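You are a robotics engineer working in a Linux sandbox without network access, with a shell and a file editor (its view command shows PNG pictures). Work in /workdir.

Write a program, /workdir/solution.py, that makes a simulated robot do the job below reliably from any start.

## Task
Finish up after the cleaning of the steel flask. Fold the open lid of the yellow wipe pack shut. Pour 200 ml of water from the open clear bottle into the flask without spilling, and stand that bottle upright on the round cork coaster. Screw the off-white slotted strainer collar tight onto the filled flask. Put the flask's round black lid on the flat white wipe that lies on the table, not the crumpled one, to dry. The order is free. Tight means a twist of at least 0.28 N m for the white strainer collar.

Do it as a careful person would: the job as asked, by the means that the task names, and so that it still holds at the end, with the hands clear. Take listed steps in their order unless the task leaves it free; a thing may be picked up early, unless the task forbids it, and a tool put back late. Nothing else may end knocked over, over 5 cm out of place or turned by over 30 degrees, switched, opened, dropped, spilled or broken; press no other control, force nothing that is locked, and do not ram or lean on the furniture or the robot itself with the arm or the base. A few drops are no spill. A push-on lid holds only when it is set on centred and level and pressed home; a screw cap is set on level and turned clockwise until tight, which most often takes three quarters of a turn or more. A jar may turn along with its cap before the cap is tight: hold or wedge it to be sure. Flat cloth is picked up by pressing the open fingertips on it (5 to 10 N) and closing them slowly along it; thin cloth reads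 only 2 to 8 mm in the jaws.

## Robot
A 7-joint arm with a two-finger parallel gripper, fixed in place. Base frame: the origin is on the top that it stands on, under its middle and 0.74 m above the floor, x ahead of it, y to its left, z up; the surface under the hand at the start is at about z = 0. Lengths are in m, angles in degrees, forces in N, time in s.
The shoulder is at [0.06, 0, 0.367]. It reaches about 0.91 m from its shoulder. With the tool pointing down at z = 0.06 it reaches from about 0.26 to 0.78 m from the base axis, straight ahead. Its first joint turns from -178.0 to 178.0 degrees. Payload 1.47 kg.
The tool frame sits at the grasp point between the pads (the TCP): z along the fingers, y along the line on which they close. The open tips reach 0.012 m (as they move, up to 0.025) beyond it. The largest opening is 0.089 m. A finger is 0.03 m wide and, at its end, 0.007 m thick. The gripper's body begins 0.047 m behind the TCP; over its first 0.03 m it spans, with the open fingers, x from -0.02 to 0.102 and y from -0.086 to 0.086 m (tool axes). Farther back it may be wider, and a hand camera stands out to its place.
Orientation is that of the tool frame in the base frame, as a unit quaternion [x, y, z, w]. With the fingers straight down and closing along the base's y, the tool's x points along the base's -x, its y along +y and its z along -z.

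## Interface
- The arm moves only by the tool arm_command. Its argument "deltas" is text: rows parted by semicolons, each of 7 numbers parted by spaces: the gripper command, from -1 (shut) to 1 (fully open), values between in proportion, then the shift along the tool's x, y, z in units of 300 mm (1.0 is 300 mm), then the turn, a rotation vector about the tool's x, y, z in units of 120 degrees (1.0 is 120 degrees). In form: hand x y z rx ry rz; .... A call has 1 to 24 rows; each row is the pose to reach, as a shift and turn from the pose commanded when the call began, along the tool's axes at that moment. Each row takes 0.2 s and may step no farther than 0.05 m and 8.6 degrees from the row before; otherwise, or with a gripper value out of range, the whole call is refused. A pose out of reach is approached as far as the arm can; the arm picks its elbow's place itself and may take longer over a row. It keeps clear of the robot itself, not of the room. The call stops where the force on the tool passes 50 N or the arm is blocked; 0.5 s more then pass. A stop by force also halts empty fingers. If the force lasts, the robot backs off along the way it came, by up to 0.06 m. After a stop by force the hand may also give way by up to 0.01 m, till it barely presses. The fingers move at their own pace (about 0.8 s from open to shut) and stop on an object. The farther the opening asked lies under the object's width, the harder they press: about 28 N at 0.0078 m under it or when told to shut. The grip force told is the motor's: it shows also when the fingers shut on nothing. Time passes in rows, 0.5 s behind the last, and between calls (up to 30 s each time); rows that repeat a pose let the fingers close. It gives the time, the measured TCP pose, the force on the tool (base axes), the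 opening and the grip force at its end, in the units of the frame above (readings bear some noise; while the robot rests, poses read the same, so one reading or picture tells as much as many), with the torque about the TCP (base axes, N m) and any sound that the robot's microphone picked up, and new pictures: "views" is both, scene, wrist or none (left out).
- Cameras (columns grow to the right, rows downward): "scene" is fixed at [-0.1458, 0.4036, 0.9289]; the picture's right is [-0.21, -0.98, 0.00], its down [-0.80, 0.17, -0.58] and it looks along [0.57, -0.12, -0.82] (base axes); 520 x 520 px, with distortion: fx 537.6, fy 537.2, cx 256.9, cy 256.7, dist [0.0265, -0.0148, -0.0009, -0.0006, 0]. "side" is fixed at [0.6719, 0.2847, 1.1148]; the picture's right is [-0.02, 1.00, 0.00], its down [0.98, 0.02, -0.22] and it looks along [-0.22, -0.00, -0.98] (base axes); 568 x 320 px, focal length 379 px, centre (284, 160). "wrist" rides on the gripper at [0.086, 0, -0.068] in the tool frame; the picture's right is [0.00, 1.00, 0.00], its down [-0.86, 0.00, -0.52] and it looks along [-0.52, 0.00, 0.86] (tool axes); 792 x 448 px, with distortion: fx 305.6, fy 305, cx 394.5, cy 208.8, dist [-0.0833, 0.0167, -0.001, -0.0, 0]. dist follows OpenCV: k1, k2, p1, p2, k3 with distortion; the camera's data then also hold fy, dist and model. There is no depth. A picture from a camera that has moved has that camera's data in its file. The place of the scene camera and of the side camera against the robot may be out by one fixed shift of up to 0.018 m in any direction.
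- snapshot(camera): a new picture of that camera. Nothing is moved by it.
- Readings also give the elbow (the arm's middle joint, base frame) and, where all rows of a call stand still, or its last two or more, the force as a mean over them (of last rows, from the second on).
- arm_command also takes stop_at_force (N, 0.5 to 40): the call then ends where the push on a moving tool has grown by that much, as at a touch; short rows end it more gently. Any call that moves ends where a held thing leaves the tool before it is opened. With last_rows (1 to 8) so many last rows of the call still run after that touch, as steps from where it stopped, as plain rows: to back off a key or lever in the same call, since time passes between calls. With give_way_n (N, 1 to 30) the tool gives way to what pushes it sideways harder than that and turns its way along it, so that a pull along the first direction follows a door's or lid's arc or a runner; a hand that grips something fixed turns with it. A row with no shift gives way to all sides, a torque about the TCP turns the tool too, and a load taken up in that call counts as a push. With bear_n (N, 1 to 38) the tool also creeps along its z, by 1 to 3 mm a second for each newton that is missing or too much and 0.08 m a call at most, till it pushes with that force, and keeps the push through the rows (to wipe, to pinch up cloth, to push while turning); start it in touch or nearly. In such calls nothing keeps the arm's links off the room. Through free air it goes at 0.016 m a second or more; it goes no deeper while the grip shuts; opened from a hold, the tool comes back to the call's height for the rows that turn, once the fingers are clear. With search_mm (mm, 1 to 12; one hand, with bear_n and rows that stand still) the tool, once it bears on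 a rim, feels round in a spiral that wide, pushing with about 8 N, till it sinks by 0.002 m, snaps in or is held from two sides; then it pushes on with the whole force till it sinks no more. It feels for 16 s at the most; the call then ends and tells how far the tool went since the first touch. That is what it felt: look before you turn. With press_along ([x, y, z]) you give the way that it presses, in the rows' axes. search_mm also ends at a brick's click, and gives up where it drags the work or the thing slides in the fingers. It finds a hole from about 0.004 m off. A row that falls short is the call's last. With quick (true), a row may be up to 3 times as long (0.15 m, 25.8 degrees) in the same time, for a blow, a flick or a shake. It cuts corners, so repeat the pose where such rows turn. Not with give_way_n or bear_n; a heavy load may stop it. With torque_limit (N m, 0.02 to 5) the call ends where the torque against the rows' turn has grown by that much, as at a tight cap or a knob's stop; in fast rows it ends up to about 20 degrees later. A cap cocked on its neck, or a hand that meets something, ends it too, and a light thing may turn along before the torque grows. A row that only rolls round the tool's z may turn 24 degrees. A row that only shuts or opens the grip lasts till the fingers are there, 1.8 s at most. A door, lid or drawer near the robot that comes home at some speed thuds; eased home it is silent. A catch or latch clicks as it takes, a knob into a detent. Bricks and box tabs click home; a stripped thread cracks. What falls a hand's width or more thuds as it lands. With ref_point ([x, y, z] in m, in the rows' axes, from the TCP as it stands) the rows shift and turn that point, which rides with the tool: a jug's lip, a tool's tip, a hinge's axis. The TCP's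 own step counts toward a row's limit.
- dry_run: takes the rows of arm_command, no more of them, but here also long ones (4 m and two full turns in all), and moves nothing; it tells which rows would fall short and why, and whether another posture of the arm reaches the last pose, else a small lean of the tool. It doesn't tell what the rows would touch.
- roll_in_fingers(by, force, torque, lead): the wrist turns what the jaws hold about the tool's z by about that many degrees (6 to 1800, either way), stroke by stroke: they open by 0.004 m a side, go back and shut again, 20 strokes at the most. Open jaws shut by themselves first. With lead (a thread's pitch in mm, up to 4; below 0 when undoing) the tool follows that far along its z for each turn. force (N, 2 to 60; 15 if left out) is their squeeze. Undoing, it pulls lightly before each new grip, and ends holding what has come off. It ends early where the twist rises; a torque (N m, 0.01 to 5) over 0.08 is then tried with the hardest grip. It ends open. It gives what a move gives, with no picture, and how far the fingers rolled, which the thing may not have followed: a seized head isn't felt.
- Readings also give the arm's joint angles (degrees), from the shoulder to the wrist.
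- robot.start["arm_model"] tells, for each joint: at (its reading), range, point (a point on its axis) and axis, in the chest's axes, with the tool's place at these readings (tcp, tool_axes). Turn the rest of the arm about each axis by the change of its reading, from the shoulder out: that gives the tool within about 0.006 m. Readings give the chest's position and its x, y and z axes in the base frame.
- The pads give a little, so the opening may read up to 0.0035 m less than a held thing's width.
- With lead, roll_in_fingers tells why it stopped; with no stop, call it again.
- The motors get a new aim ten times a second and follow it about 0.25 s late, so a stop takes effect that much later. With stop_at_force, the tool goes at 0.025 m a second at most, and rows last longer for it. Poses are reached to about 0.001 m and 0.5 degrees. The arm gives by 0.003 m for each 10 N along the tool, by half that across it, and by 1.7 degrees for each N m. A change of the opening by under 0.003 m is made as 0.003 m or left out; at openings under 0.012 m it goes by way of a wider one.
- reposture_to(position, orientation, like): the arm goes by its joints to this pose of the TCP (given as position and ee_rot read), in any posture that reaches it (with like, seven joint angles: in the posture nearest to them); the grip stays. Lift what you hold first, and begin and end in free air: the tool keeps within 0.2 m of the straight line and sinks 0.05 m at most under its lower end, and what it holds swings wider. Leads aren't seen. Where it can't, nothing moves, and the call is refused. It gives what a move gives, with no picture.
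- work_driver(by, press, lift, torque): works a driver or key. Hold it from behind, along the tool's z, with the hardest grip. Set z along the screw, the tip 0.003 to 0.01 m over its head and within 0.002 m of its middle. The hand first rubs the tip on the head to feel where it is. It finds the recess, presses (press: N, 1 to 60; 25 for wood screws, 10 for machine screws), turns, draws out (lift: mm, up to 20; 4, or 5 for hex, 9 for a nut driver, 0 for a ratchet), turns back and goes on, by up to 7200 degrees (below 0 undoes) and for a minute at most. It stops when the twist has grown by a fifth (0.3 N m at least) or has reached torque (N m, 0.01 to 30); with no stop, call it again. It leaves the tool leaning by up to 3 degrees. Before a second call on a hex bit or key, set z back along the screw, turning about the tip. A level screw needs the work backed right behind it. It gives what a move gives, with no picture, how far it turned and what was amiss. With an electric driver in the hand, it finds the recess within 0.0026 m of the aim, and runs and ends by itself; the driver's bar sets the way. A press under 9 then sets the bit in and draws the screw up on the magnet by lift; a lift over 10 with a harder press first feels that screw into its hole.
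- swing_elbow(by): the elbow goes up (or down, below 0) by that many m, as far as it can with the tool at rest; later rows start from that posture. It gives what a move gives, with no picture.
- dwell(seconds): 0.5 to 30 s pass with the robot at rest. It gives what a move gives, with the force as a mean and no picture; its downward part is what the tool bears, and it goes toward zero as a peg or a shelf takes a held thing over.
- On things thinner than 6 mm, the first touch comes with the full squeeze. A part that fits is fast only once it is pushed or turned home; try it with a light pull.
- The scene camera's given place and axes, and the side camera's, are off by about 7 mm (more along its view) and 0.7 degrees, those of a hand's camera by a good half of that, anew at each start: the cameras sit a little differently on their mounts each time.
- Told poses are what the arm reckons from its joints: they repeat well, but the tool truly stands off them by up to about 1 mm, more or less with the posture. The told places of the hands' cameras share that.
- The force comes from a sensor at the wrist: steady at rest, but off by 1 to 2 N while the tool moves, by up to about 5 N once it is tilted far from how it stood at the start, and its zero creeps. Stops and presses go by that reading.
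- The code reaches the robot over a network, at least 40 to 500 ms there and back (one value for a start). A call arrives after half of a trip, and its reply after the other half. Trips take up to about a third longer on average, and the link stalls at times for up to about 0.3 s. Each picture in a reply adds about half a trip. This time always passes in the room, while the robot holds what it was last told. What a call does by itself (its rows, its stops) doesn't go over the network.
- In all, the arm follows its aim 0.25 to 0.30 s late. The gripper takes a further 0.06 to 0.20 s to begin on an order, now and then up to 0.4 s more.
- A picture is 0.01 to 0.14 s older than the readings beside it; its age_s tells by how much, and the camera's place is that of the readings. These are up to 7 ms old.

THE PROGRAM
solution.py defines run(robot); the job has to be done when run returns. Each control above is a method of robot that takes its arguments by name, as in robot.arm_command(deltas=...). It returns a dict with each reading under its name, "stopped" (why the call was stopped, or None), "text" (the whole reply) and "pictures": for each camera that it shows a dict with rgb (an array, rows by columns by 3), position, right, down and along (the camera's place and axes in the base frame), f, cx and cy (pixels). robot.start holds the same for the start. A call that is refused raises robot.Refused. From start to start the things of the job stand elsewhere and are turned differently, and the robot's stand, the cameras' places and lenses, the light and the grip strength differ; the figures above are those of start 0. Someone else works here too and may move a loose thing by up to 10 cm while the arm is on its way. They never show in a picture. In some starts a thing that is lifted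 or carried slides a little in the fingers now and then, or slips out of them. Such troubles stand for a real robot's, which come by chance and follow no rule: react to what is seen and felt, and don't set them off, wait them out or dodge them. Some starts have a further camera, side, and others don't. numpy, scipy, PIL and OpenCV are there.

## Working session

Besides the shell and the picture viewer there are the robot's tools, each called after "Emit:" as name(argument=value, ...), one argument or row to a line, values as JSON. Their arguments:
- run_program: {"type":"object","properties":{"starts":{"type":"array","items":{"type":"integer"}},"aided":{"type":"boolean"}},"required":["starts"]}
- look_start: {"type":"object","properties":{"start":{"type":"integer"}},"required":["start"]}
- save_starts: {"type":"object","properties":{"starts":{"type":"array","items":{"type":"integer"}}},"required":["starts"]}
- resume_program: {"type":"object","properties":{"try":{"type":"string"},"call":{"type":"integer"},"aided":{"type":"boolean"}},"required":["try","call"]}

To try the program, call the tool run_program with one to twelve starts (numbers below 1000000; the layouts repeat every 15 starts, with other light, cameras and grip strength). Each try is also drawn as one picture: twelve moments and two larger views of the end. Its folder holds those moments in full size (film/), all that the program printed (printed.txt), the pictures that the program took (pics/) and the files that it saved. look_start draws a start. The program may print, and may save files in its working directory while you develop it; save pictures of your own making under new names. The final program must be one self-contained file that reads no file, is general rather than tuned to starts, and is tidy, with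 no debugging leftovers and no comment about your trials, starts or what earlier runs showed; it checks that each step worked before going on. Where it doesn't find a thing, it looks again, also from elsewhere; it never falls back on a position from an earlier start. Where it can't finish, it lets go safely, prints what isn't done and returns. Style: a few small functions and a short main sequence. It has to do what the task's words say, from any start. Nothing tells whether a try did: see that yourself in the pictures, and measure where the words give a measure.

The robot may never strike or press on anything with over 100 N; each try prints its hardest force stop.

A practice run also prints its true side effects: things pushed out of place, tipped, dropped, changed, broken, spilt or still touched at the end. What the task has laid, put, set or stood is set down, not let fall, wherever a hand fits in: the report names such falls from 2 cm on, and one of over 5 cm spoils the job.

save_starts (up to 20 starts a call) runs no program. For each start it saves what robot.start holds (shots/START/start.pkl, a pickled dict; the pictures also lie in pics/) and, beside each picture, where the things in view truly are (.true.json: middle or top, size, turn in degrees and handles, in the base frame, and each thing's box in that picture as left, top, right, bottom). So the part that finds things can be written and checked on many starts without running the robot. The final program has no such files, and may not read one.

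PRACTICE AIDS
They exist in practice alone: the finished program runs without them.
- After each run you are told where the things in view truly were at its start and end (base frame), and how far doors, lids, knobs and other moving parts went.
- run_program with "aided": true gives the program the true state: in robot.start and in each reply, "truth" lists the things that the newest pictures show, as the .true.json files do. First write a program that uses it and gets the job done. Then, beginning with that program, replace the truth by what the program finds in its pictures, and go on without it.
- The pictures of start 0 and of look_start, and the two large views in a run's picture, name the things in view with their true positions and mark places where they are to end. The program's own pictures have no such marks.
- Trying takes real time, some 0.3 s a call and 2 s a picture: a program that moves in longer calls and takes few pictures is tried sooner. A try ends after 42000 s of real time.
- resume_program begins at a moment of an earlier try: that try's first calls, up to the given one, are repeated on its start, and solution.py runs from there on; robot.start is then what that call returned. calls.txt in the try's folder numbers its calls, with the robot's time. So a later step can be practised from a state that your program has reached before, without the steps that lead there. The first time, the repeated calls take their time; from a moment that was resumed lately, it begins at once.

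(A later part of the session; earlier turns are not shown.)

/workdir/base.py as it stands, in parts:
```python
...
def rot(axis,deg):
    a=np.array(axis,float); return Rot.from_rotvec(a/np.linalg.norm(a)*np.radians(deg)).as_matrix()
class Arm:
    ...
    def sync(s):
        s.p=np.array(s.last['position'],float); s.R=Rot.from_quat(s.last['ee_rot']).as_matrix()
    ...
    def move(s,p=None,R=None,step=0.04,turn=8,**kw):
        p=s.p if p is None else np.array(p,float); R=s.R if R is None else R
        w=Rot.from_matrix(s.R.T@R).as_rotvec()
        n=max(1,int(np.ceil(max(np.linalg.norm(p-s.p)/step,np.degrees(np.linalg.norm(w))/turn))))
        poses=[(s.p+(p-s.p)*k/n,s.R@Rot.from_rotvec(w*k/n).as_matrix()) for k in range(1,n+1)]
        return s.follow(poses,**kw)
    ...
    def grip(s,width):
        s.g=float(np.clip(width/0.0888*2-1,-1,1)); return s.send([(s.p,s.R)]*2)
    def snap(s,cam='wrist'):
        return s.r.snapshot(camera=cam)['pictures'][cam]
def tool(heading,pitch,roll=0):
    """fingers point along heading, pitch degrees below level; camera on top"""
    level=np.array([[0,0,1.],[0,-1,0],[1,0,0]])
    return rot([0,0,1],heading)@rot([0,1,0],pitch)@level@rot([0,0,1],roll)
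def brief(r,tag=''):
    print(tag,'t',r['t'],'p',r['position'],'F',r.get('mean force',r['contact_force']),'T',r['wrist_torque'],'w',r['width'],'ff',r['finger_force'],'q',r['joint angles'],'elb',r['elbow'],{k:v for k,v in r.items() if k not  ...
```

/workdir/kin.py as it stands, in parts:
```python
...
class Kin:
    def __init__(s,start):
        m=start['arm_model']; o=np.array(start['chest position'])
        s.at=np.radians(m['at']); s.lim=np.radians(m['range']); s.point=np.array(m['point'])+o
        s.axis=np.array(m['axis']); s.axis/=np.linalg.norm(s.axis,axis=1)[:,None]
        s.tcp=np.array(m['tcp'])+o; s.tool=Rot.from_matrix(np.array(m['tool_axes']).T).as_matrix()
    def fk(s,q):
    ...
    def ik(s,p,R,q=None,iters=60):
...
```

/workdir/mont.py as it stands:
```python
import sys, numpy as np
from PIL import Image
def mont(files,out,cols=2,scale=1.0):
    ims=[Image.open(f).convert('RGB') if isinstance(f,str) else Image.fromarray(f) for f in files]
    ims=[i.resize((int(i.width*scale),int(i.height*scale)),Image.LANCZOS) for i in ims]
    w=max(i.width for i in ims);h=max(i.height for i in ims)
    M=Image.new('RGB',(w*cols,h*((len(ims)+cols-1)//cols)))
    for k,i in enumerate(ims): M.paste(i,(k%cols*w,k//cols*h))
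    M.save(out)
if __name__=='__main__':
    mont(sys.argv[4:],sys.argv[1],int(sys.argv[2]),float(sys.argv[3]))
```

```bash
cd /workdir && cat > fitik.py <<'E'
import pickle,numpy as np
from base import *; from kin import Kin
K=Kin(pickle.load(open('shots/0/start.pkl','rb')))
c=rot([np.cos(.44),np.sin(.44),0],90)
seq=[([0.45,0.2,0.4],tool(27,59),[26.4,-29.2,0.7,144.6,0.3,33.4,-0.3]),
([0.5,0.35,0.33],tool(40,59),[32.2,0.6,6.2,128.6,1.4,19.9,-2.6]),
([0.6,0.1,0.33],tool(10,59),[17.1,-1.5,-6.5,131.2,-0.3,19.6,0.9]),
([0.3,0.3,0.33],tool(50,59),[45.1,-37.0,7.4,161.6,7.3,24.3,-3.6]),
([0.5,0.2,0.4],tool(25,30),[29.8,-21.1,-3.8,158.8,5.1,-17.7,-5.4]),
([0.5,0.2,0.4],tool(70,30),[91.8,-63.4,-74.6,143.0,-26.4,21.8,-40.9]),
([0.5,0.2,0.4],tool(100,30),[108.8,-76.6,-77.4,118.8,-21.2,59.3,-63.5]),
([0.5,0.2,0.4],tool(25,30),[25.6,-21.3,-1.6,158.6,-1.1,-17.1,-0.2]),
([0.5,0.2,0.4],tool(-30,30),[51.3,17.8,3.3,108.7,111.2,-69.2,-58.6]),
([0.5,0.2,0.4],tool(25,30),[53.4,-21.2,-16.3,155.1,44.5,-20.6,-41.1]),
([0.5,0.2,0.4],c@tool(25,30),[100.4,-92.7,-76.5,158.5,28.5,-25.3,-17.9]),
([0.5,0.2,0.4],tool(25,30),[54.0,-21.4,-16.7,154.9,45.4,-20.7,-42.5]),
([0.5,0.2,0.4],tool(25,5),[78.0,6.3,-55.7,161.9,-3.2,-70.9,6.0]),
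([0.5,0.2,0.4],tool(25,90),[-10.2,1.2,35.0,103.7,-0.7,75.6,0.4]),
([0.5,0.2,0.4],tool(125,90),[-9.2,0.4,33.8,104.6,-0.2,74.5,-100.7])]
def step(q,p,R,W,it=3):
    for i in range(it):
        pp,RR,P,A=K.fk(q)
        e=np.hstack([p-pp,0.3*Rot.from_matrix(R@RR.transpose(0,2,1)).as_rotvec()])
        J=np.concatenate([np.cross(A,pp[:,None]-P),0.3*A],2).transpose(0,2,1)*W
        Ji=J.transpose(0,2,1)@np.linalg.inv(J@J.transpose(0,2,1)+1e-4*np.eye(6))
        q=q+W*np.einsum('nij,nj->ni',Ji,e)
    return q
np.set_printoptions(suppress=True,linewidth=200)
for n in (12,40):
 print(n)
 for (p0,R0,q0),(p1,R1,q1) in zip(seq,seq[1:]):
    q=np.radians([q0]); p0=np.array(p0);p1=np.array(p1); w=Rot.from_matrix(R0.T@R1).as_rotvec()
    for k in range(1,n+1):
        q=step(q,(p0+(p1-p0)*k/n)[None],(R0@Rot.from_rotvec(w*k/n).as_matrix())[None],np.ones(7))
    print(np.degrees(q[0]).round(1),q1)
E
python3 fitik.py
```

```text
12
[ 33.    0.7   5.4 128.7   2.2  19.7  -3.5] [32.2, 0.6, 6.2, 128.6, 1.4, 19.9, -2.6]
[ 17.8  -1.7  -7.3 131.4  -1.3  19.3   1.5] [17.1, -1.5, -6.5, 131.2, -0.3, 19.6, 0.9]
[ 44.2 -37.2   8.5 161.4   9.3  24.7  -5. ] [45.1, -37.0, 7.4, 161.6, 7.3, 24.3, -3.6]
[ 29.4 -20.9  -3.5 158.8   5.  -17.9  -5.4] [29.8, -21.1, -3.8, 158.8, 5.1, -17.7, -5.4]
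[ 92.1 -63.7 -74.7 142.7 -27.3  22.4 -40.2] [91.8, -63.4, -74.6, 143.0, -26.4, 21.8, -40.9]
[108.4 -76.3 -77.5 119.4 -20.9  58.6 -63.8] [108.8, -76.6, -77.4, 118.8, -21.2, 59.3, -63.5]
[ 25.3 -20.9  -1.8 158.8  -3.  -17.9   1.6] [25.6, -21.3, -1.6, 158.6, -1.1, -17.1, -0.2]
[-48.7 -73.2  76.  136.2  31.6  35.2  43.8] [51.3, 17.8, 3.3, 108.7, 111.2, -69.2, -58.6]
[ 54.  -21.2 -16.8 155.1  44.7 -20.9 -41.3] [53.4, -21.2, -16.3, 155.1, 44.5, -20.6, -41.1]
[100.1 -92.  -77.4 158.8  25.3 -25.  -15.5] [100.4, -92.7, -76.5, 158.5, 28.5, -25.3, -17.9]
[ 53.7 -21.2 -16.6 155.2  44.2 -20.8 -40.9] [54.0, -21.4, -16.7, 154.9, 45.4, -20.7, -42.5]
[ 80.2   5.8 -58.  162.   -3.2 -70.3   5.8] [78.0, 6.3, -55.7, 161.9, -3.2, -70.9, 6.0]
[-43.2   2.   68.7 104.1  -2.   75.2   1. ] [-10.2, 1.2, 35.0, 103.7, -0.7, 75.6, 0.4]
[ -11.1    0.9   35.8  104.1   -0.6   75.2 -100.1] [-9.2, 0.4, 33.8, 104.6, -0.2, 74.5, -100.7]
40
[ 33.    0.7   5.5 128.7   2.2  19.7  -3.5] [32.2, 0.6, 6.2, 128.6, 1.4, 19.9, -2.6]
[ 17.8  -1.7  -7.3 131.4  -1.3  19.3   1.5] [17.1, -1.5, -6.5, 131.2, -0.3, 19.6, 0.9]
[ 44.4 -37.2   8.3 161.4   9.   24.7  -4.8] [45.1, -37.0, 7.4, 161.6, 7.3, 24.3, -3.6]
[ 29.4 -20.9  -3.5 158.7   5.1 -17.9  -5.4] [29.8, -21.1, -3.8, 158.8, 5.1, -17.7, -5.4]
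[ 91.8 -62.7 -74.4 142.9 -25.   22.  -41.9] [91.8, -63.4, -74.6, 143.0, -26.4, 21.8, -40.9]
[108.3 -76.2 -77.6 119.4 -20.7  58.6 -63.8] [108.8, -76.6, -77.4, 118.8, -21.2, 59.3, -63.5]
[ 26.8 -20.9  -2.5 158.8   0.1 -17.9  -1.1] [25.6, -21.3, -1.6, 158.6, -1.1, -17.1, -0.2]
[-48.3 -71.8  76.  136.4  29.2  34.5  45.5] [51.3, 17.8, 3.3, 108.7, 111.2, -69.2, -58.6]
[ 55.2 -21.3 -17.7 154.9  45.9 -21.1 -42.6] [53.4, -21.2, -16.3, 155.1, 44.5, -20.6, -41.1]
[100.3 -92.4 -77.  158.7  26.7 -25.1 -16.8] [100.4, -92.7, -76.5, 158.5, 28.5, -25.3, -17.9]
[ 54.4 -21.3 -17.1 155.   45.  -21.  -41.7] [54.0, -21.4, -16.7, 154.9, 45.4, -20.7, -42.5]
[ 77.9   5.5 -55.5 162.   -3.1 -70.3   5.3] [78.0, 6.3, -55.7, 161.9, -3.2, -70.9, 6.0]
[-28.    1.2  53.  104.1  -1.   75.2   0.2] [-10.2, 1.2, 35.0, 103.7, -0.7, 75.6, 0.4]
[ -11.1    0.9   35.8  104.1   -0.6   75.2 -100.1] [-9.2, 0.4, 33.8, 104.6, -0.2, 74.5, -100.7]
```

```bash
cd /workdir
cat >> base.py <<'E'
def project(cam,P):
    d=np.asarray(P,float)-cam['position']; z=d@np.array(cam['along']); zz=np.maximum(z,1e-3)
    x=d@np.array(cam['right'])/zz; y=d@np.array(cam['down'])/zz
    k1,k2,p1,p2,k3=cam.get('dist',np.zeros(5)); r=x*x+y*y; g=1+r*(k1+r*(k2+r*k3))
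    u=x*g+2*p1*x*y+p2*(r+2*x*x); v=y*g+p1*(r+2*y*y)+2*p2*x*y
    return np.stack([cam['cx']+cam['f']*u,cam['cy']+cam.get('fy',cam['f'])*v],-1)
def loadpic(f):
    import json
    c=json.load(open(f[:-4]+'.json')); c={k:(np.array(v) if isinstance(v,list) else v) for k,v in c.items()}
    c['rgb']=cv2.imread(f)[:,:,::-1].copy(); return c
E
cat > solution.py <<'E'
import sys; sys.path.insert(0,'/workdir')
from base import *
from kin import Kin
import json
def run(robot):
    a=Arm(robot); K=Kin(robot.start); out=[]
    cam=robot.start['pictures']['scene']
    def repost(p,R,q=None):
        q,e=K.ik(np.array([p]),R[None]); q=np.degrees(q[0])
        a.last=robot.reposture_to(position=[float(v) for v in p],orientation=[float(v) for v in Rot.from_matrix(R).as_quat()],like=[float(v) for v in q]); a.sync(); brief(a.last,'repost')
    def snap():
        out.append((a.p,a.R,a.last['joint angles'],a.last['width'],a.snap('scene'),a.snap('side')))
    p=np.array([0.45,0.42,0.33])
    repost(p,tool(45,59))
    for w in (0.0888,0.0):
      a.grip(w)
      for R in (tool(60,45),tool(60,45,90)):
        a.move(p,R); a.sync(); snap()
    a.grip(0.0888); a.move([0.45,0.42,0.3],tool(45,10)); a.sync(); snap()
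    a.move([0.3,0.3,0.1],tool(45,90)); a.sync(); snap()
    pickle.dump(out,open('hand.pkl','wb'))
E
```

```text
(no output)
```

Emit:
run_program(
  starts=[18],
)

```text
start 18: the program ran to its end; ended at 27 s after 22 calls; force stops 0; side effects: none; picture: runs/004_start18/film.png
truly, at the start (base frame, m): wipe pack lid middle [0.571, 0.49, 0.075], turned to 115.0 degrees (shut 0.0, open 150.0); water bottle middle [0.62, 0.131, 0.09], turned 135.0 degrees; steel flask middle [0.602, 0.243, 0.107], turned -31.0 degrees; coaster middle [0.217, 0.469, 0.003], turned -40.0 degrees; black flask lid middle [0.692, 0.319, 0.013], turned 15.0 degrees; folded wipe middle [0.769, 0.155, 0.001], its own corners [[0.769, 0.065, 0.0], [0.677, 0.202, 0.0], [0.734, 0.228, 0.0], [0.77, 0.072, 0.001]], 63% lying open
truly, at the end (base frame, m): wipe pack lid middle [0.571, 0.49, 0.075], turned to 115.0 degrees (shut 0.0, open 150.0); water bottle middle [0.62, 0.131, 0.09], turned 135.0 degrees; steel flask middle [0.602, 0.243, 0.107], turned -31.0 degrees; coaster middle [0.217, 0.469, 0.003], turned -40.0 degrees; black flask lid middle [0.692, 0.319, 0.013], turned 15.0 degrees; folded wipe middle [0.769, 0.155, 0.001], its own corners [[0.769, 0.065, 0.0], [0.677, 0.202, 0.0], [0.734, 0.228, 0.0], [0.77, 0.072, 0.001]], 63% lying open; steel cup middle [0.363, 0.394, 0.026], turned 135.0 degrees; white strainer collar middle [0.467, 0.269, 0.019], turned 135.0 degrees; frosted bottle middle [0.428, 0.123, 0.082], turned 135.0 degrees; blue bottle cap middle [0.428, 0.123, 0.159], turned 135.0 degrees; white bottle cap middle [0.41, -0.014, 0.009], turned 135.0 degrees; new toothpick middle [0.291, -0.041, 0.002], turned 156.0 degrees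; wet wipe pack middle [0.608, 0.474, 0.026], turned 67.0 degrees; fresh wipe middle [0.611, 0.473, 0.024], its own corners [[0.611, 0.397, 0.023], [0.666, 0.526, 0.023], [0.631, 0.54, 0.024], [0.576, 0.412, 0.024]], 42% lying open; toothpick tray middle [0.286, -0.053, 0.005], turned 155.0 degrees
truly, parts that move: wipe pack lid turns from 0 (shut) to 150 (open) degrees: 115 at the start, 115 to 115 on the way, 115 at the end
repost t 3.2 p [0.4498, 0.4196, 0.3295] F [0.4, 0.6, 0.3] T [-0.09, 0.05, -0.01] w 0.0888 ff 0.0 q [45.5, 2.6, 1.7, 126.4, -3.0, 20.0, 4.8] elb [0.1049, 0.0481, 0.657] {}
```

```bash
cd /workdir && cat > handview.py <<'E'
from base import *; from mont import mont
import glob
D=pickle.load(open(glob.glob('runs/004_start18/**/hand.pkl',recursive=True)[0],'rb'))
ims=[]
for p,R,q,w,sc,sd in D:
  for cam in (sc,sd):
    # rectify onto the tool plane most facing the camera
    v=R.T@(cam['position']-p+R[:,2]*0.1); v/=np.linalg.norm(v)
    ax=1 if abs(v[0])>abs(v[1]) else 0
    a,z=np.meshgrid(np.arange(-0.16,0.16,0.0008),np.arange(-0.33,0.04,0.0008))
    L=np.zeros(a.shape+(3,)); L[...,ax]=a; L[...,2]=z
    uv=project(cam,L@R.T+p).astype(np.float32)
    im=cv2.remap(cam['rgb'],uv[...,0],uv[...,1],cv2.INTER_CUBIC)
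    for g in np.arange(-0.15,0.151,0.05): cv2.line(im,(int((g+0.16)/0.0008),0),(int((g+0.16)/0.0008),999),(0,255,0),1)
    for g in np.arange(-0.3,0.01,0.05): cv2.line(im,(0,int((g+0.33)/0.0008)),(999,int((g+0.33)/0.0008)),(0,255,0),1)
    cv2.putText(im,f"{'xy'[ax]} w{w:.2f} {v.round(2)}",(2,15),0,0.5,(255,255,0),2)
    ims.append(im)
mont(ims[:8],'v/a.png',4)
E
python3 handview.py
```

```text
(no output)
```

View /workdir/v/a.png

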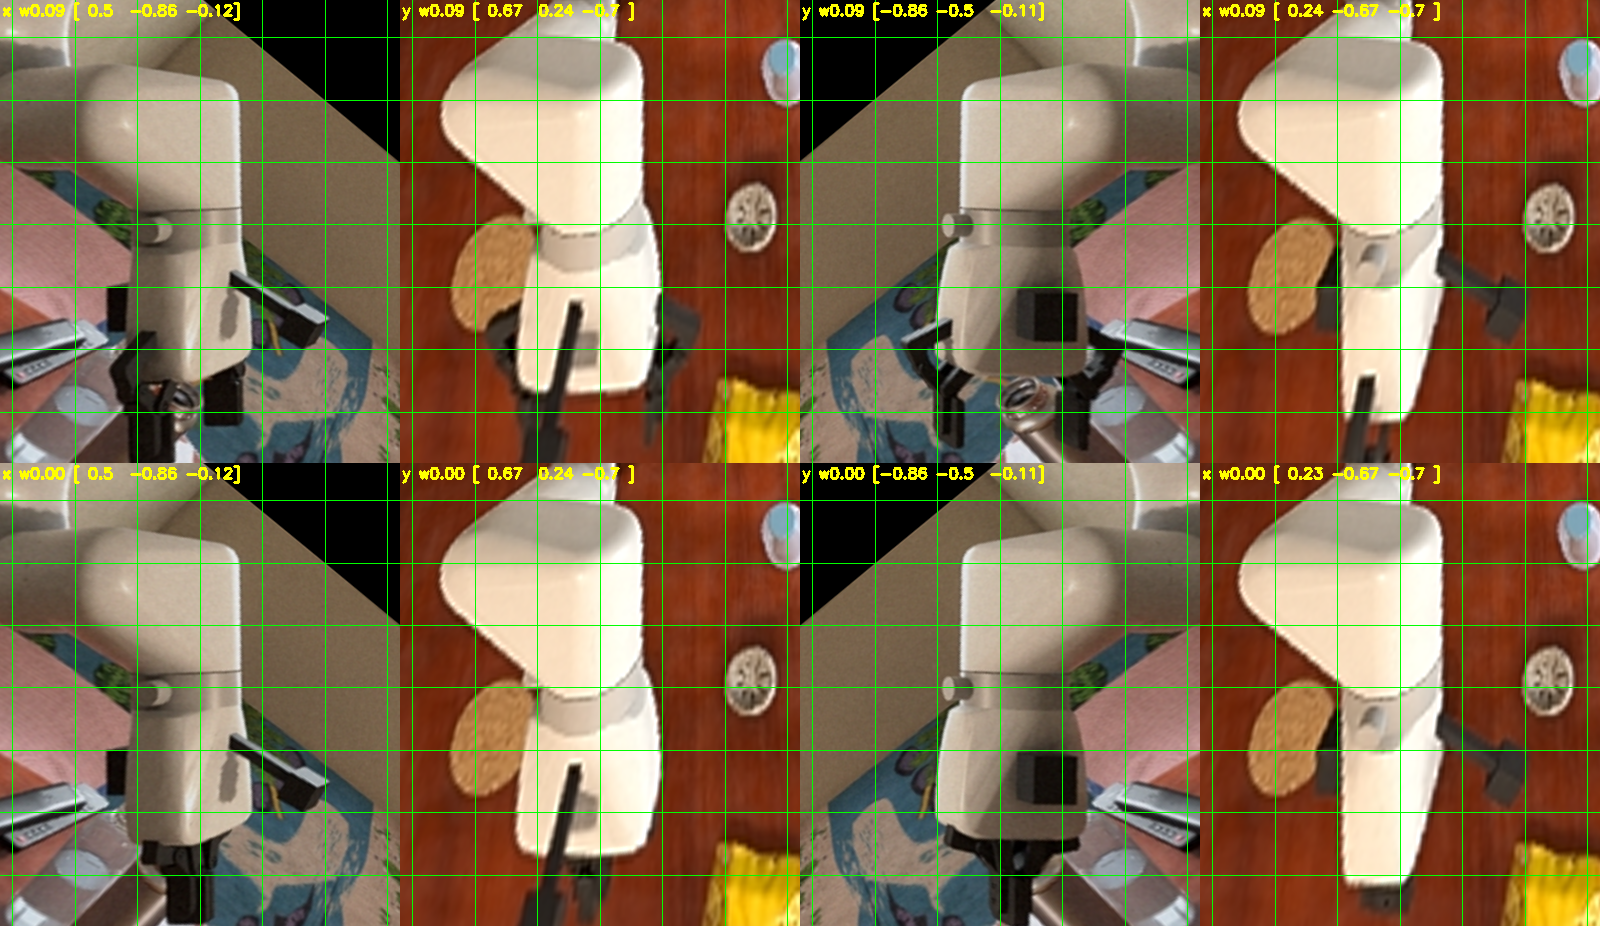

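```bash
cd /workdir && cat > spheres.py <<'E'
from base import *; from mont import mont; from kin import Kin
import glob
def hand(w):
    h=w/2
    S=[(0.086,0,-0.072,0.024),(0.055,0,-0.095,0.015),(-0.036,0,-0.085,0.034),(0,0,-0.15,0.046),(0,0,-0.19,0.047),(0,0,-0.24,0.052),(0,-0.05,-0.147,0.018)]
    for s in (-1,1):
        S+=[(x,s*(h+0.004),z,0.0075) for x in(-0.009,0.009) for z in (0.006,-0.008)]
        S+=[(0,s*(h+0.008),-0.028,0.017),(0,s*(h+0.022),-0.058,0.021),(0,s*0.032,-0.072,0.028),(0,s*0.024,-0.11,0.04)]
    S+=[(0,0,-0.072,0.028)]
    return np.array(S)
def body(K,q,w):
    p,R,P,A=K.fk(q); H=hand(w)
    C=[p[:,None]+H[:,:3]@R.transpose(0,2,1)]; r=list(H[:,3])
    wr=P[:,5]; el=P[:,3]
    L=[(wr+0.02*A[:,5],0.05),(wr-0.02*A[:,5],0.05),(el,0.075),(P[:,1],0.08)]+[(wr-d*A[:,4],0.05) for d in(0.06,0.12,0.18,0.24,0.3)]+[(P[:,1]+d*A[:,2],0.06) for d in(0.1,0.17,0.24)]
    C.append(np.stack([l[0] for l in L],1)); r+=[l[1] for l in L]
    return np.concatenate(C,1),np.array(r)
def draw(cam,C,r,k=2):
    im=cv2.resize(cam['rgb'],None,fx=k,fy=k,interpolation=cv2.INTER_CUBIC)
    for c,rr in zip(C,r):
        z=(c-cam['position'])@cam['along']; u=(project(cam,c)+0.5)*k
        if z>0.05: cv2.circle(im,(int(u[0]),int(u[1])),int(k*cam['f']*rr/z),(0,255,0),1)
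    return im
if __name__=='__main__':
    D=pickle.load(open(glob.glob('runs/004_start18/**/hand.pkl',recursive=True)[0],'rb'))
    K=Kin(pickle.load(open('shots/18/start.pkl','rb'))); ims=[]
    for i,c in ((5,4),(5,5),(4,4),(4,5)):
        C,r=body(K,np.radians([D[i][2]]),D[i][3]); ims.append(draw(D[i][c],C[0],r,1.0 if c==4 else 1.0))
    for s in (13,17):
        d=pickle.load(open(f'shots/{s}/start.pkl','rb')); K=Kin(d)
        C,r=body(K,np.radians([d['joint angles']]),0.0888); ims.append(draw(d['pictures']['scene'],C[0],r,1))
    mont(ims,'v/a.png',3)
E
python3 spheres.py
```

```text
(no output)
```

View /workdir/v/a.png

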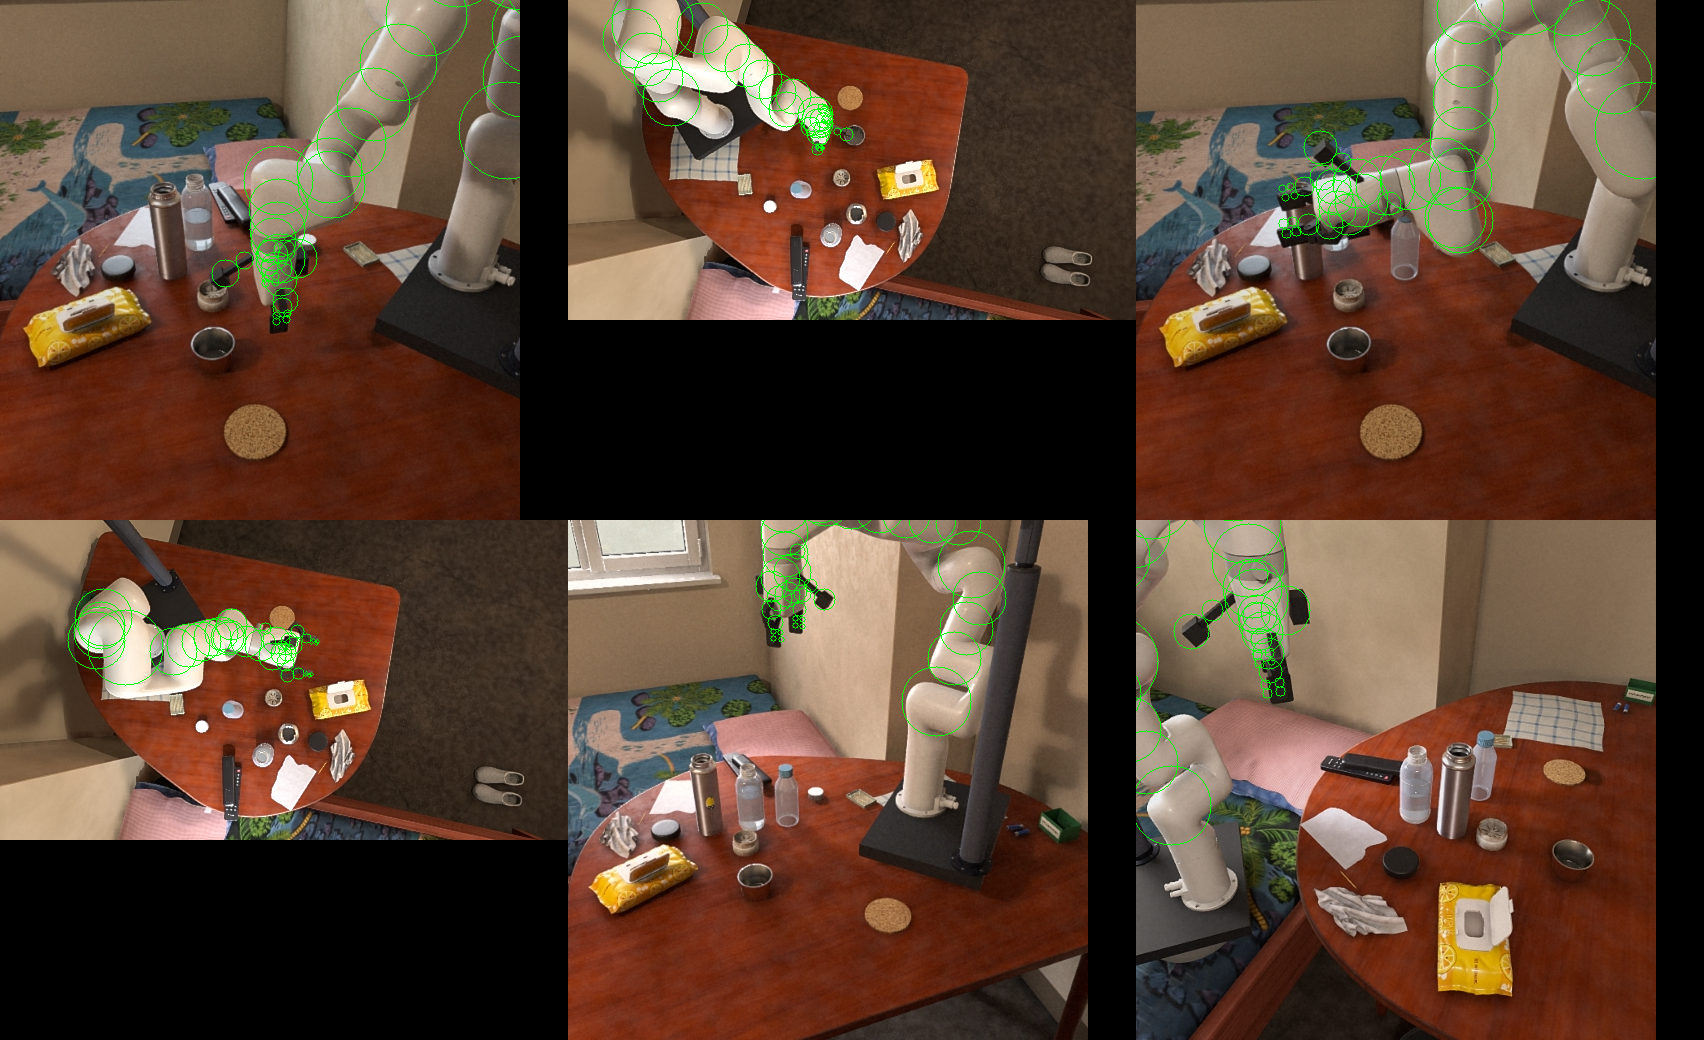

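```bash
cd /workdir && cat > plate.py <<'E'
from base import *; from mont import mont
ims=[]
for s,c in ((3,'side'),(13,'scene'),(5,'scene'),(14,'scene'),(4,'scene'),(10,'scene'),(16,'scene'),(1,'side')):
    cam=pickle.load(open(f'shots/{s}/start.pkl','rb'))['pictures'][c]
    y,x=np.meshgrid(np.arange(-0.3,0.4,0.002),np.arange(-0.35,0.35,0.002))
    uv=project(cam,np.stack([x,y,0*x+0.1],-1)).astype(np.float32)
    im=cv2.remap(cam['rgb'],uv[...,0],uv[...,1],cv2.INTER_CUBIC); im=(255*(im/255)**0.6).astype(np.uint8)
    for g in np.arange(-0.3,0.4,0.1):
        col=(0,255,0) if abs(g)>1e-6 else (0,255,255)
        cv2.line(im,(int((g+0.3)/0.002),0),(int((g+0.3)/0.002),999),col,1);cv2.line(im,(0,int((g+0.35)/0.002)),(999,int((g+0.35)/0.002)),col,1)
    ims.append(im)
mont(ims,'v/a.png',4)
E
python3 plate.py
```

```text
(no output)
```

View /workdir/v/a.png

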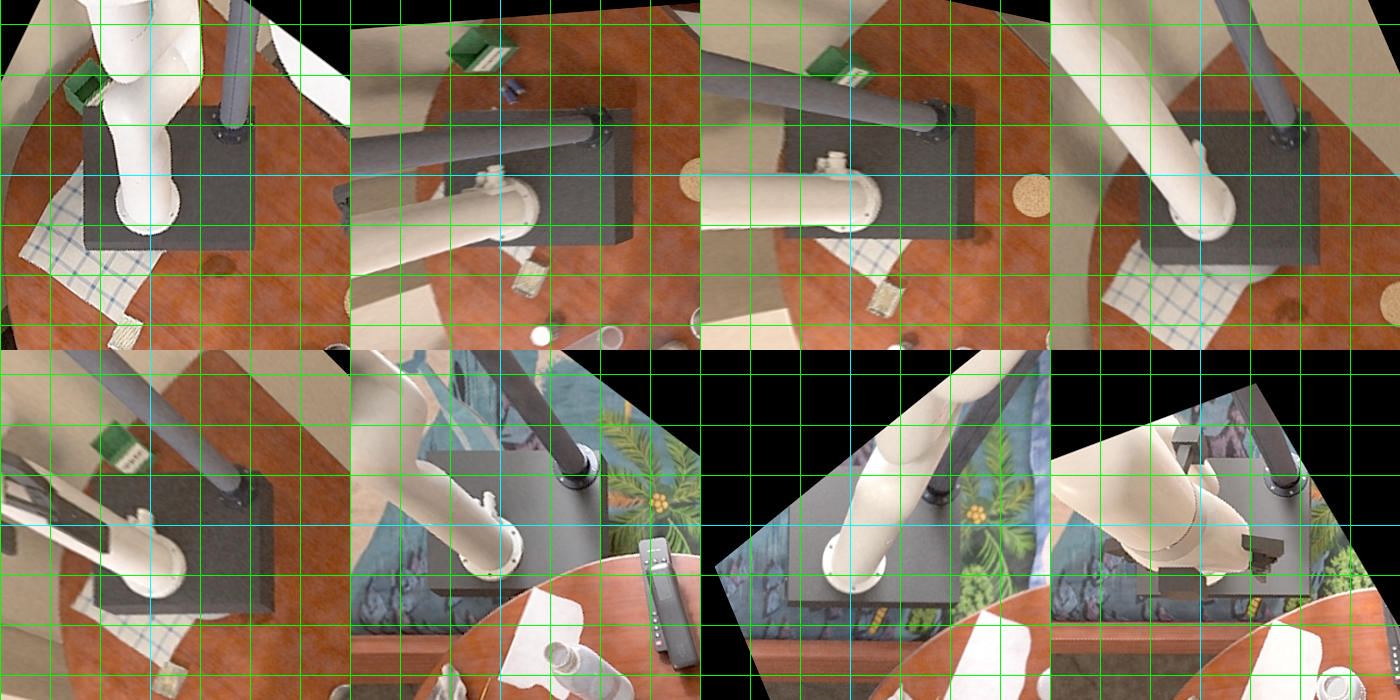

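```bash
cd /workdir
cat > p1_motion.py <<'E'
import cv2
import numpy as np
from scipy.spatial.transform import Rotation

X, Y, Z = np.eye(3)
FULL_OPEN = 0.0888
RNG = np.random.default_rng(1)


class Trouble(Exception):
    """A step did not go as planned."""


# ---------------------------------------------------------------- poses (4 x 4, in batches)

def shift(x=0.0, y=0.0, z=0.0):
    x, y, z = np.broadcast_arrays(x, y, z)
    pose = np.tile(np.eye(4), x.shape + (1, 1))
    pose[..., :3, 3] = np.stack([x, y, z], -1)
    return pose


def spin(axis, degrees):
    vector = np.asarray(axis) * np.radians(degrees)[..., None]
    pose = np.tile(np.eye(4), vector.shape[:-1] + (1, 1))
    pose[..., :3, :3] = Rotation.from_rotvec(vector.reshape(-1, 3)).as_matrix().reshape(vector.shape + (3,))
    return pose


def aim(heading, pitch, roll=0.0):
    """The fingers point along heading, pitch degrees below level; roll 0 has the camera on top."""
    return spin(Z, heading) @ spin(Y, 90.0 + pitch) @ spin(Z, 180.0 + roll)


def gap(a, b):
    """Shift and rotation vector (degrees) from pose a to pose b, in the base's axes."""
    turn = b[..., :3, :3] @ np.swapaxes(a[..., :3, :3], -1, -2)
    return b[..., :3, 3] - a[..., :3, 3], Rotation.from_matrix(turn).as_rotvec(degrees=True)


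def between(a, b, share):
    move, turn = gap(a, b)
    pose = spin(turn, share) @ a
    pose[..., :3, 3] = a[..., :3, 3] + move * share
    return pose


def steps_between(a, b, length, angle):
    move, turn = gap(a, b)
    longest = max(np.linalg.norm(move, axis=-1).max() / length, np.linalg.norm(turn, axis=-1).max() / angle)
    return max(1, int(np.ceil(longest)))


def apply(pose, points):
    return points @ np.swapaxes(pose[..., :3, :3], -1, -2) + pose[..., None, :3, 3]


def bearing(point):
    """The direction from the arm's first joint to a point."""
    return np.degrees(np.arctan2(point[..., 1], point[..., 0] - 0.06))


# ---------------------------------------------------------------- the arm's model

def hand_balls(width):
    """Balls (x, y, z, radius; tool frame) that cover the hand; the first twelve are the fingers."""
    tip = finger_tip(width)
    fingers = [(x, width / 2 + 0.0035, tip - back, 0.0065) for x in (-0.009, 0.009) for back in (0.0065, 0.02)]
    fingers += [(0, width / 2 + 0.008, tip - 0.04, 0.016), (0, width / 2 + 0.022, -0.06, 0.021)]
    sides = [(0, 0.032, -0.07, 0.027), (0, 0.024, -0.11, 0.04), (0, 0.05, -0.147, 0.017)]
    middle = [(0, 0, -0.07, 0.026), (0.086, 0, -0.072, 0.024), (0.055, 0, -0.095, 0.015),
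              (-0.034, 0, -0.085, 0.034), (0, 0, -0.15, 0.046), (0, 0, -0.19, 0.047), (0, 0, -0.24, 0.052)]
    mirror = np.array([1, -1, 1, 1])
    return np.vstack([fingers, fingers * mirror, sides, sides * mirror, middle])


def finger_tip(width):
    """How far the fingertips reach beyond the TCP at this opening."""
    return 0.025 - 0.013 * (width / FULL_OPEN) ** 2


class Model:
    """Kinematics of the arm, for many postures at once."""

    def __init__(self, start):
        model, chest = start["arm_model"], np.array(start["chest position"])
        self.at = np.radians(model["at"])
        self.limits = np.radians(np.clip(model["range"], [[-168]] * 3 + [[8], [-168], [-85], [-168]],
                                         [[168], [112], [168], [168], [168], [140], [168]]))
        self.points = np.array(model["point"]) + chest
        self.axes = np.array(model["axis"]) / np.linalg.norm(model["axis"], axis=1, keepdims=True)
        self.tool = shift(*(np.array(model["tcp"]) + chest))
        self.tool[:3, :3] = Rotation.from_matrix(np.transpose(model["tool_axes"])).as_matrix()

    def forward(self, q):
        """The tool's pose, and a point on each joint's axis and that axis."""
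        pose, points, axes = np.tile(np.eye(4), (len(q), 1, 1)), [], []
        for point, axis, angle in zip(self.points, self.axes, np.degrees(q - self.at).T):
            points.append(pose[:, :3, :3] @ point + pose[:, :3, 3])
            axes.append(pose[:, :3, :3] @ axis)
            pose = pose @ (shift(*point) @ spin(axis, angle) @ shift(*-point))
        return pose @ self.tool, np.stack(points, 1), np.stack(axes, 1)

    def track(self, q, goal, rounds=2, pull=0.0):
        """Least joint motion toward goal, as the arm does it; pull draws the elbow upright."""
        for _ in range(rounds):
            pose, points, axes = self.forward(q)
            move, turn = gap(pose, goal)
            jac = np.concatenate([np.cross(axes, pose[:, None, :3, 3] - points), 0.3 * axes], 2)
            wish = -pull * q * np.eye(7)[2]
            error = np.hstack([move, 0.3 * np.radians(turn)]) - np.einsum("nji,nj->ni", jac, wish)
            effort = np.linalg.solve(np.swapaxes(jac, 1, 2) @ jac + 1e-4 * np.eye(6), error[..., None])
            step = (jac @ effort)[..., 0] + wish
            step /= np.maximum(1.0, np.abs(step).max(1, keepdims=True) / 0.4)
            q = np.clip(q + step, *self.limits.T)
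        return q

    def postures(self, goal):
        """For each goal, one posture that may reach it, with the elbow about upright."""
        q = np.tile(np.radians([0.0, 10, 0, 100, 0, 50, 0]), (len(goal), 1))
        q[:, 0] = np.radians(bearing(goal[:, :3, 3]))
        q[:, 4] = RNG.choice([0, 0, -1.3, 1.3, -2.5, 2.5], len(goal))
        q[:, 6] = RNG.choice([0, 0, -1.5, 1.5, -2.5, 2.5], len(goal))
        return self.track(self.track(q, goal, 22, pull=0.3), goal, 5)

    def balls(self, q, width):
        """The tool's pose, and centres and radii of balls that cover the hand and the arm."""
        pose, points, axes = self.forward(q)
        hand = hand_balls(width)
        wrist, elbow, shoulder = points[:, 5], points[:, 3], points[:, 1]
        links = [(wrist + side * axes[:, 5], 0.052) for side in (-0.025, 0.025)]
        links += [(wrist - back * axes[:, 4], 0.055) for back in (0.06, 0.12, 0.18, 0.24, 0.3)]
        links += [(elbow + side * axes[:, 3], 0.065) for side in (0.0, -0.06)]
        links += [(shoulder + 0.17 * axes[:, 2], 0.07)]
        centres = np.concatenate([apply(pose, hand[:, :3]), np.stack([c for c, _ in links], 1)], 1)
        return pose, centres, np.append(hand[:, 3], [radius for _, radius in links])
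E
python3 - <<'E'
import sys; sys.path.insert(0,'/workdir')
import os; os.chdir('/workdir')
from p1_motion import *
import pickle, time, glob
from base import tool, project
from spheres import draw
from mont import mont
print(np.abs(aim(30.,40.,10.)[:3,:3]-tool(30,40,10)).max())
d=pickle.load(open('shots/18/start.pkl','rb')); M=Model(d)
g=shift(RNG.uniform(.3,.6,500),RNG.uniform(-.3,.3,500),.3)@aim(RNG.uniform(-60,60,500),RNG.uniform(0,90,500))
t=time.time(); q=M.postures(g); print(time.time()-t, (np.linalg.norm(gap(M.forward(q)[0],g)[0],axis=1)<1e-3).mean())
D=pickle.load(open(glob.glob('runs/004_start18/**/hand.pkl',recursive=True)[0],'rb'))
ims=[]
for i,c in ((5,5),(4,5),(0,5)):
    _,C,r=M.balls(np.radians([D[i][2]]),D[i][3]); ims.append(draw(D[i][c],C[0],r,1.6)[:400,:650])
for s in (4,2,5):
    d=pickle.load(open(f'shots/{s}/start.pkl','rb')); K=Model(d)
    _,C,r=K.balls(np.radians([d['joint angles']]),0.0888); ims.append(draw(d['pictures']['side'],C[0],r,1.2)[:400,:650])
mont(ims,'v/a.png',3,0.8)
E
```

```text
1.6653345369377348e-16
0.0573117733001709 0.688
```

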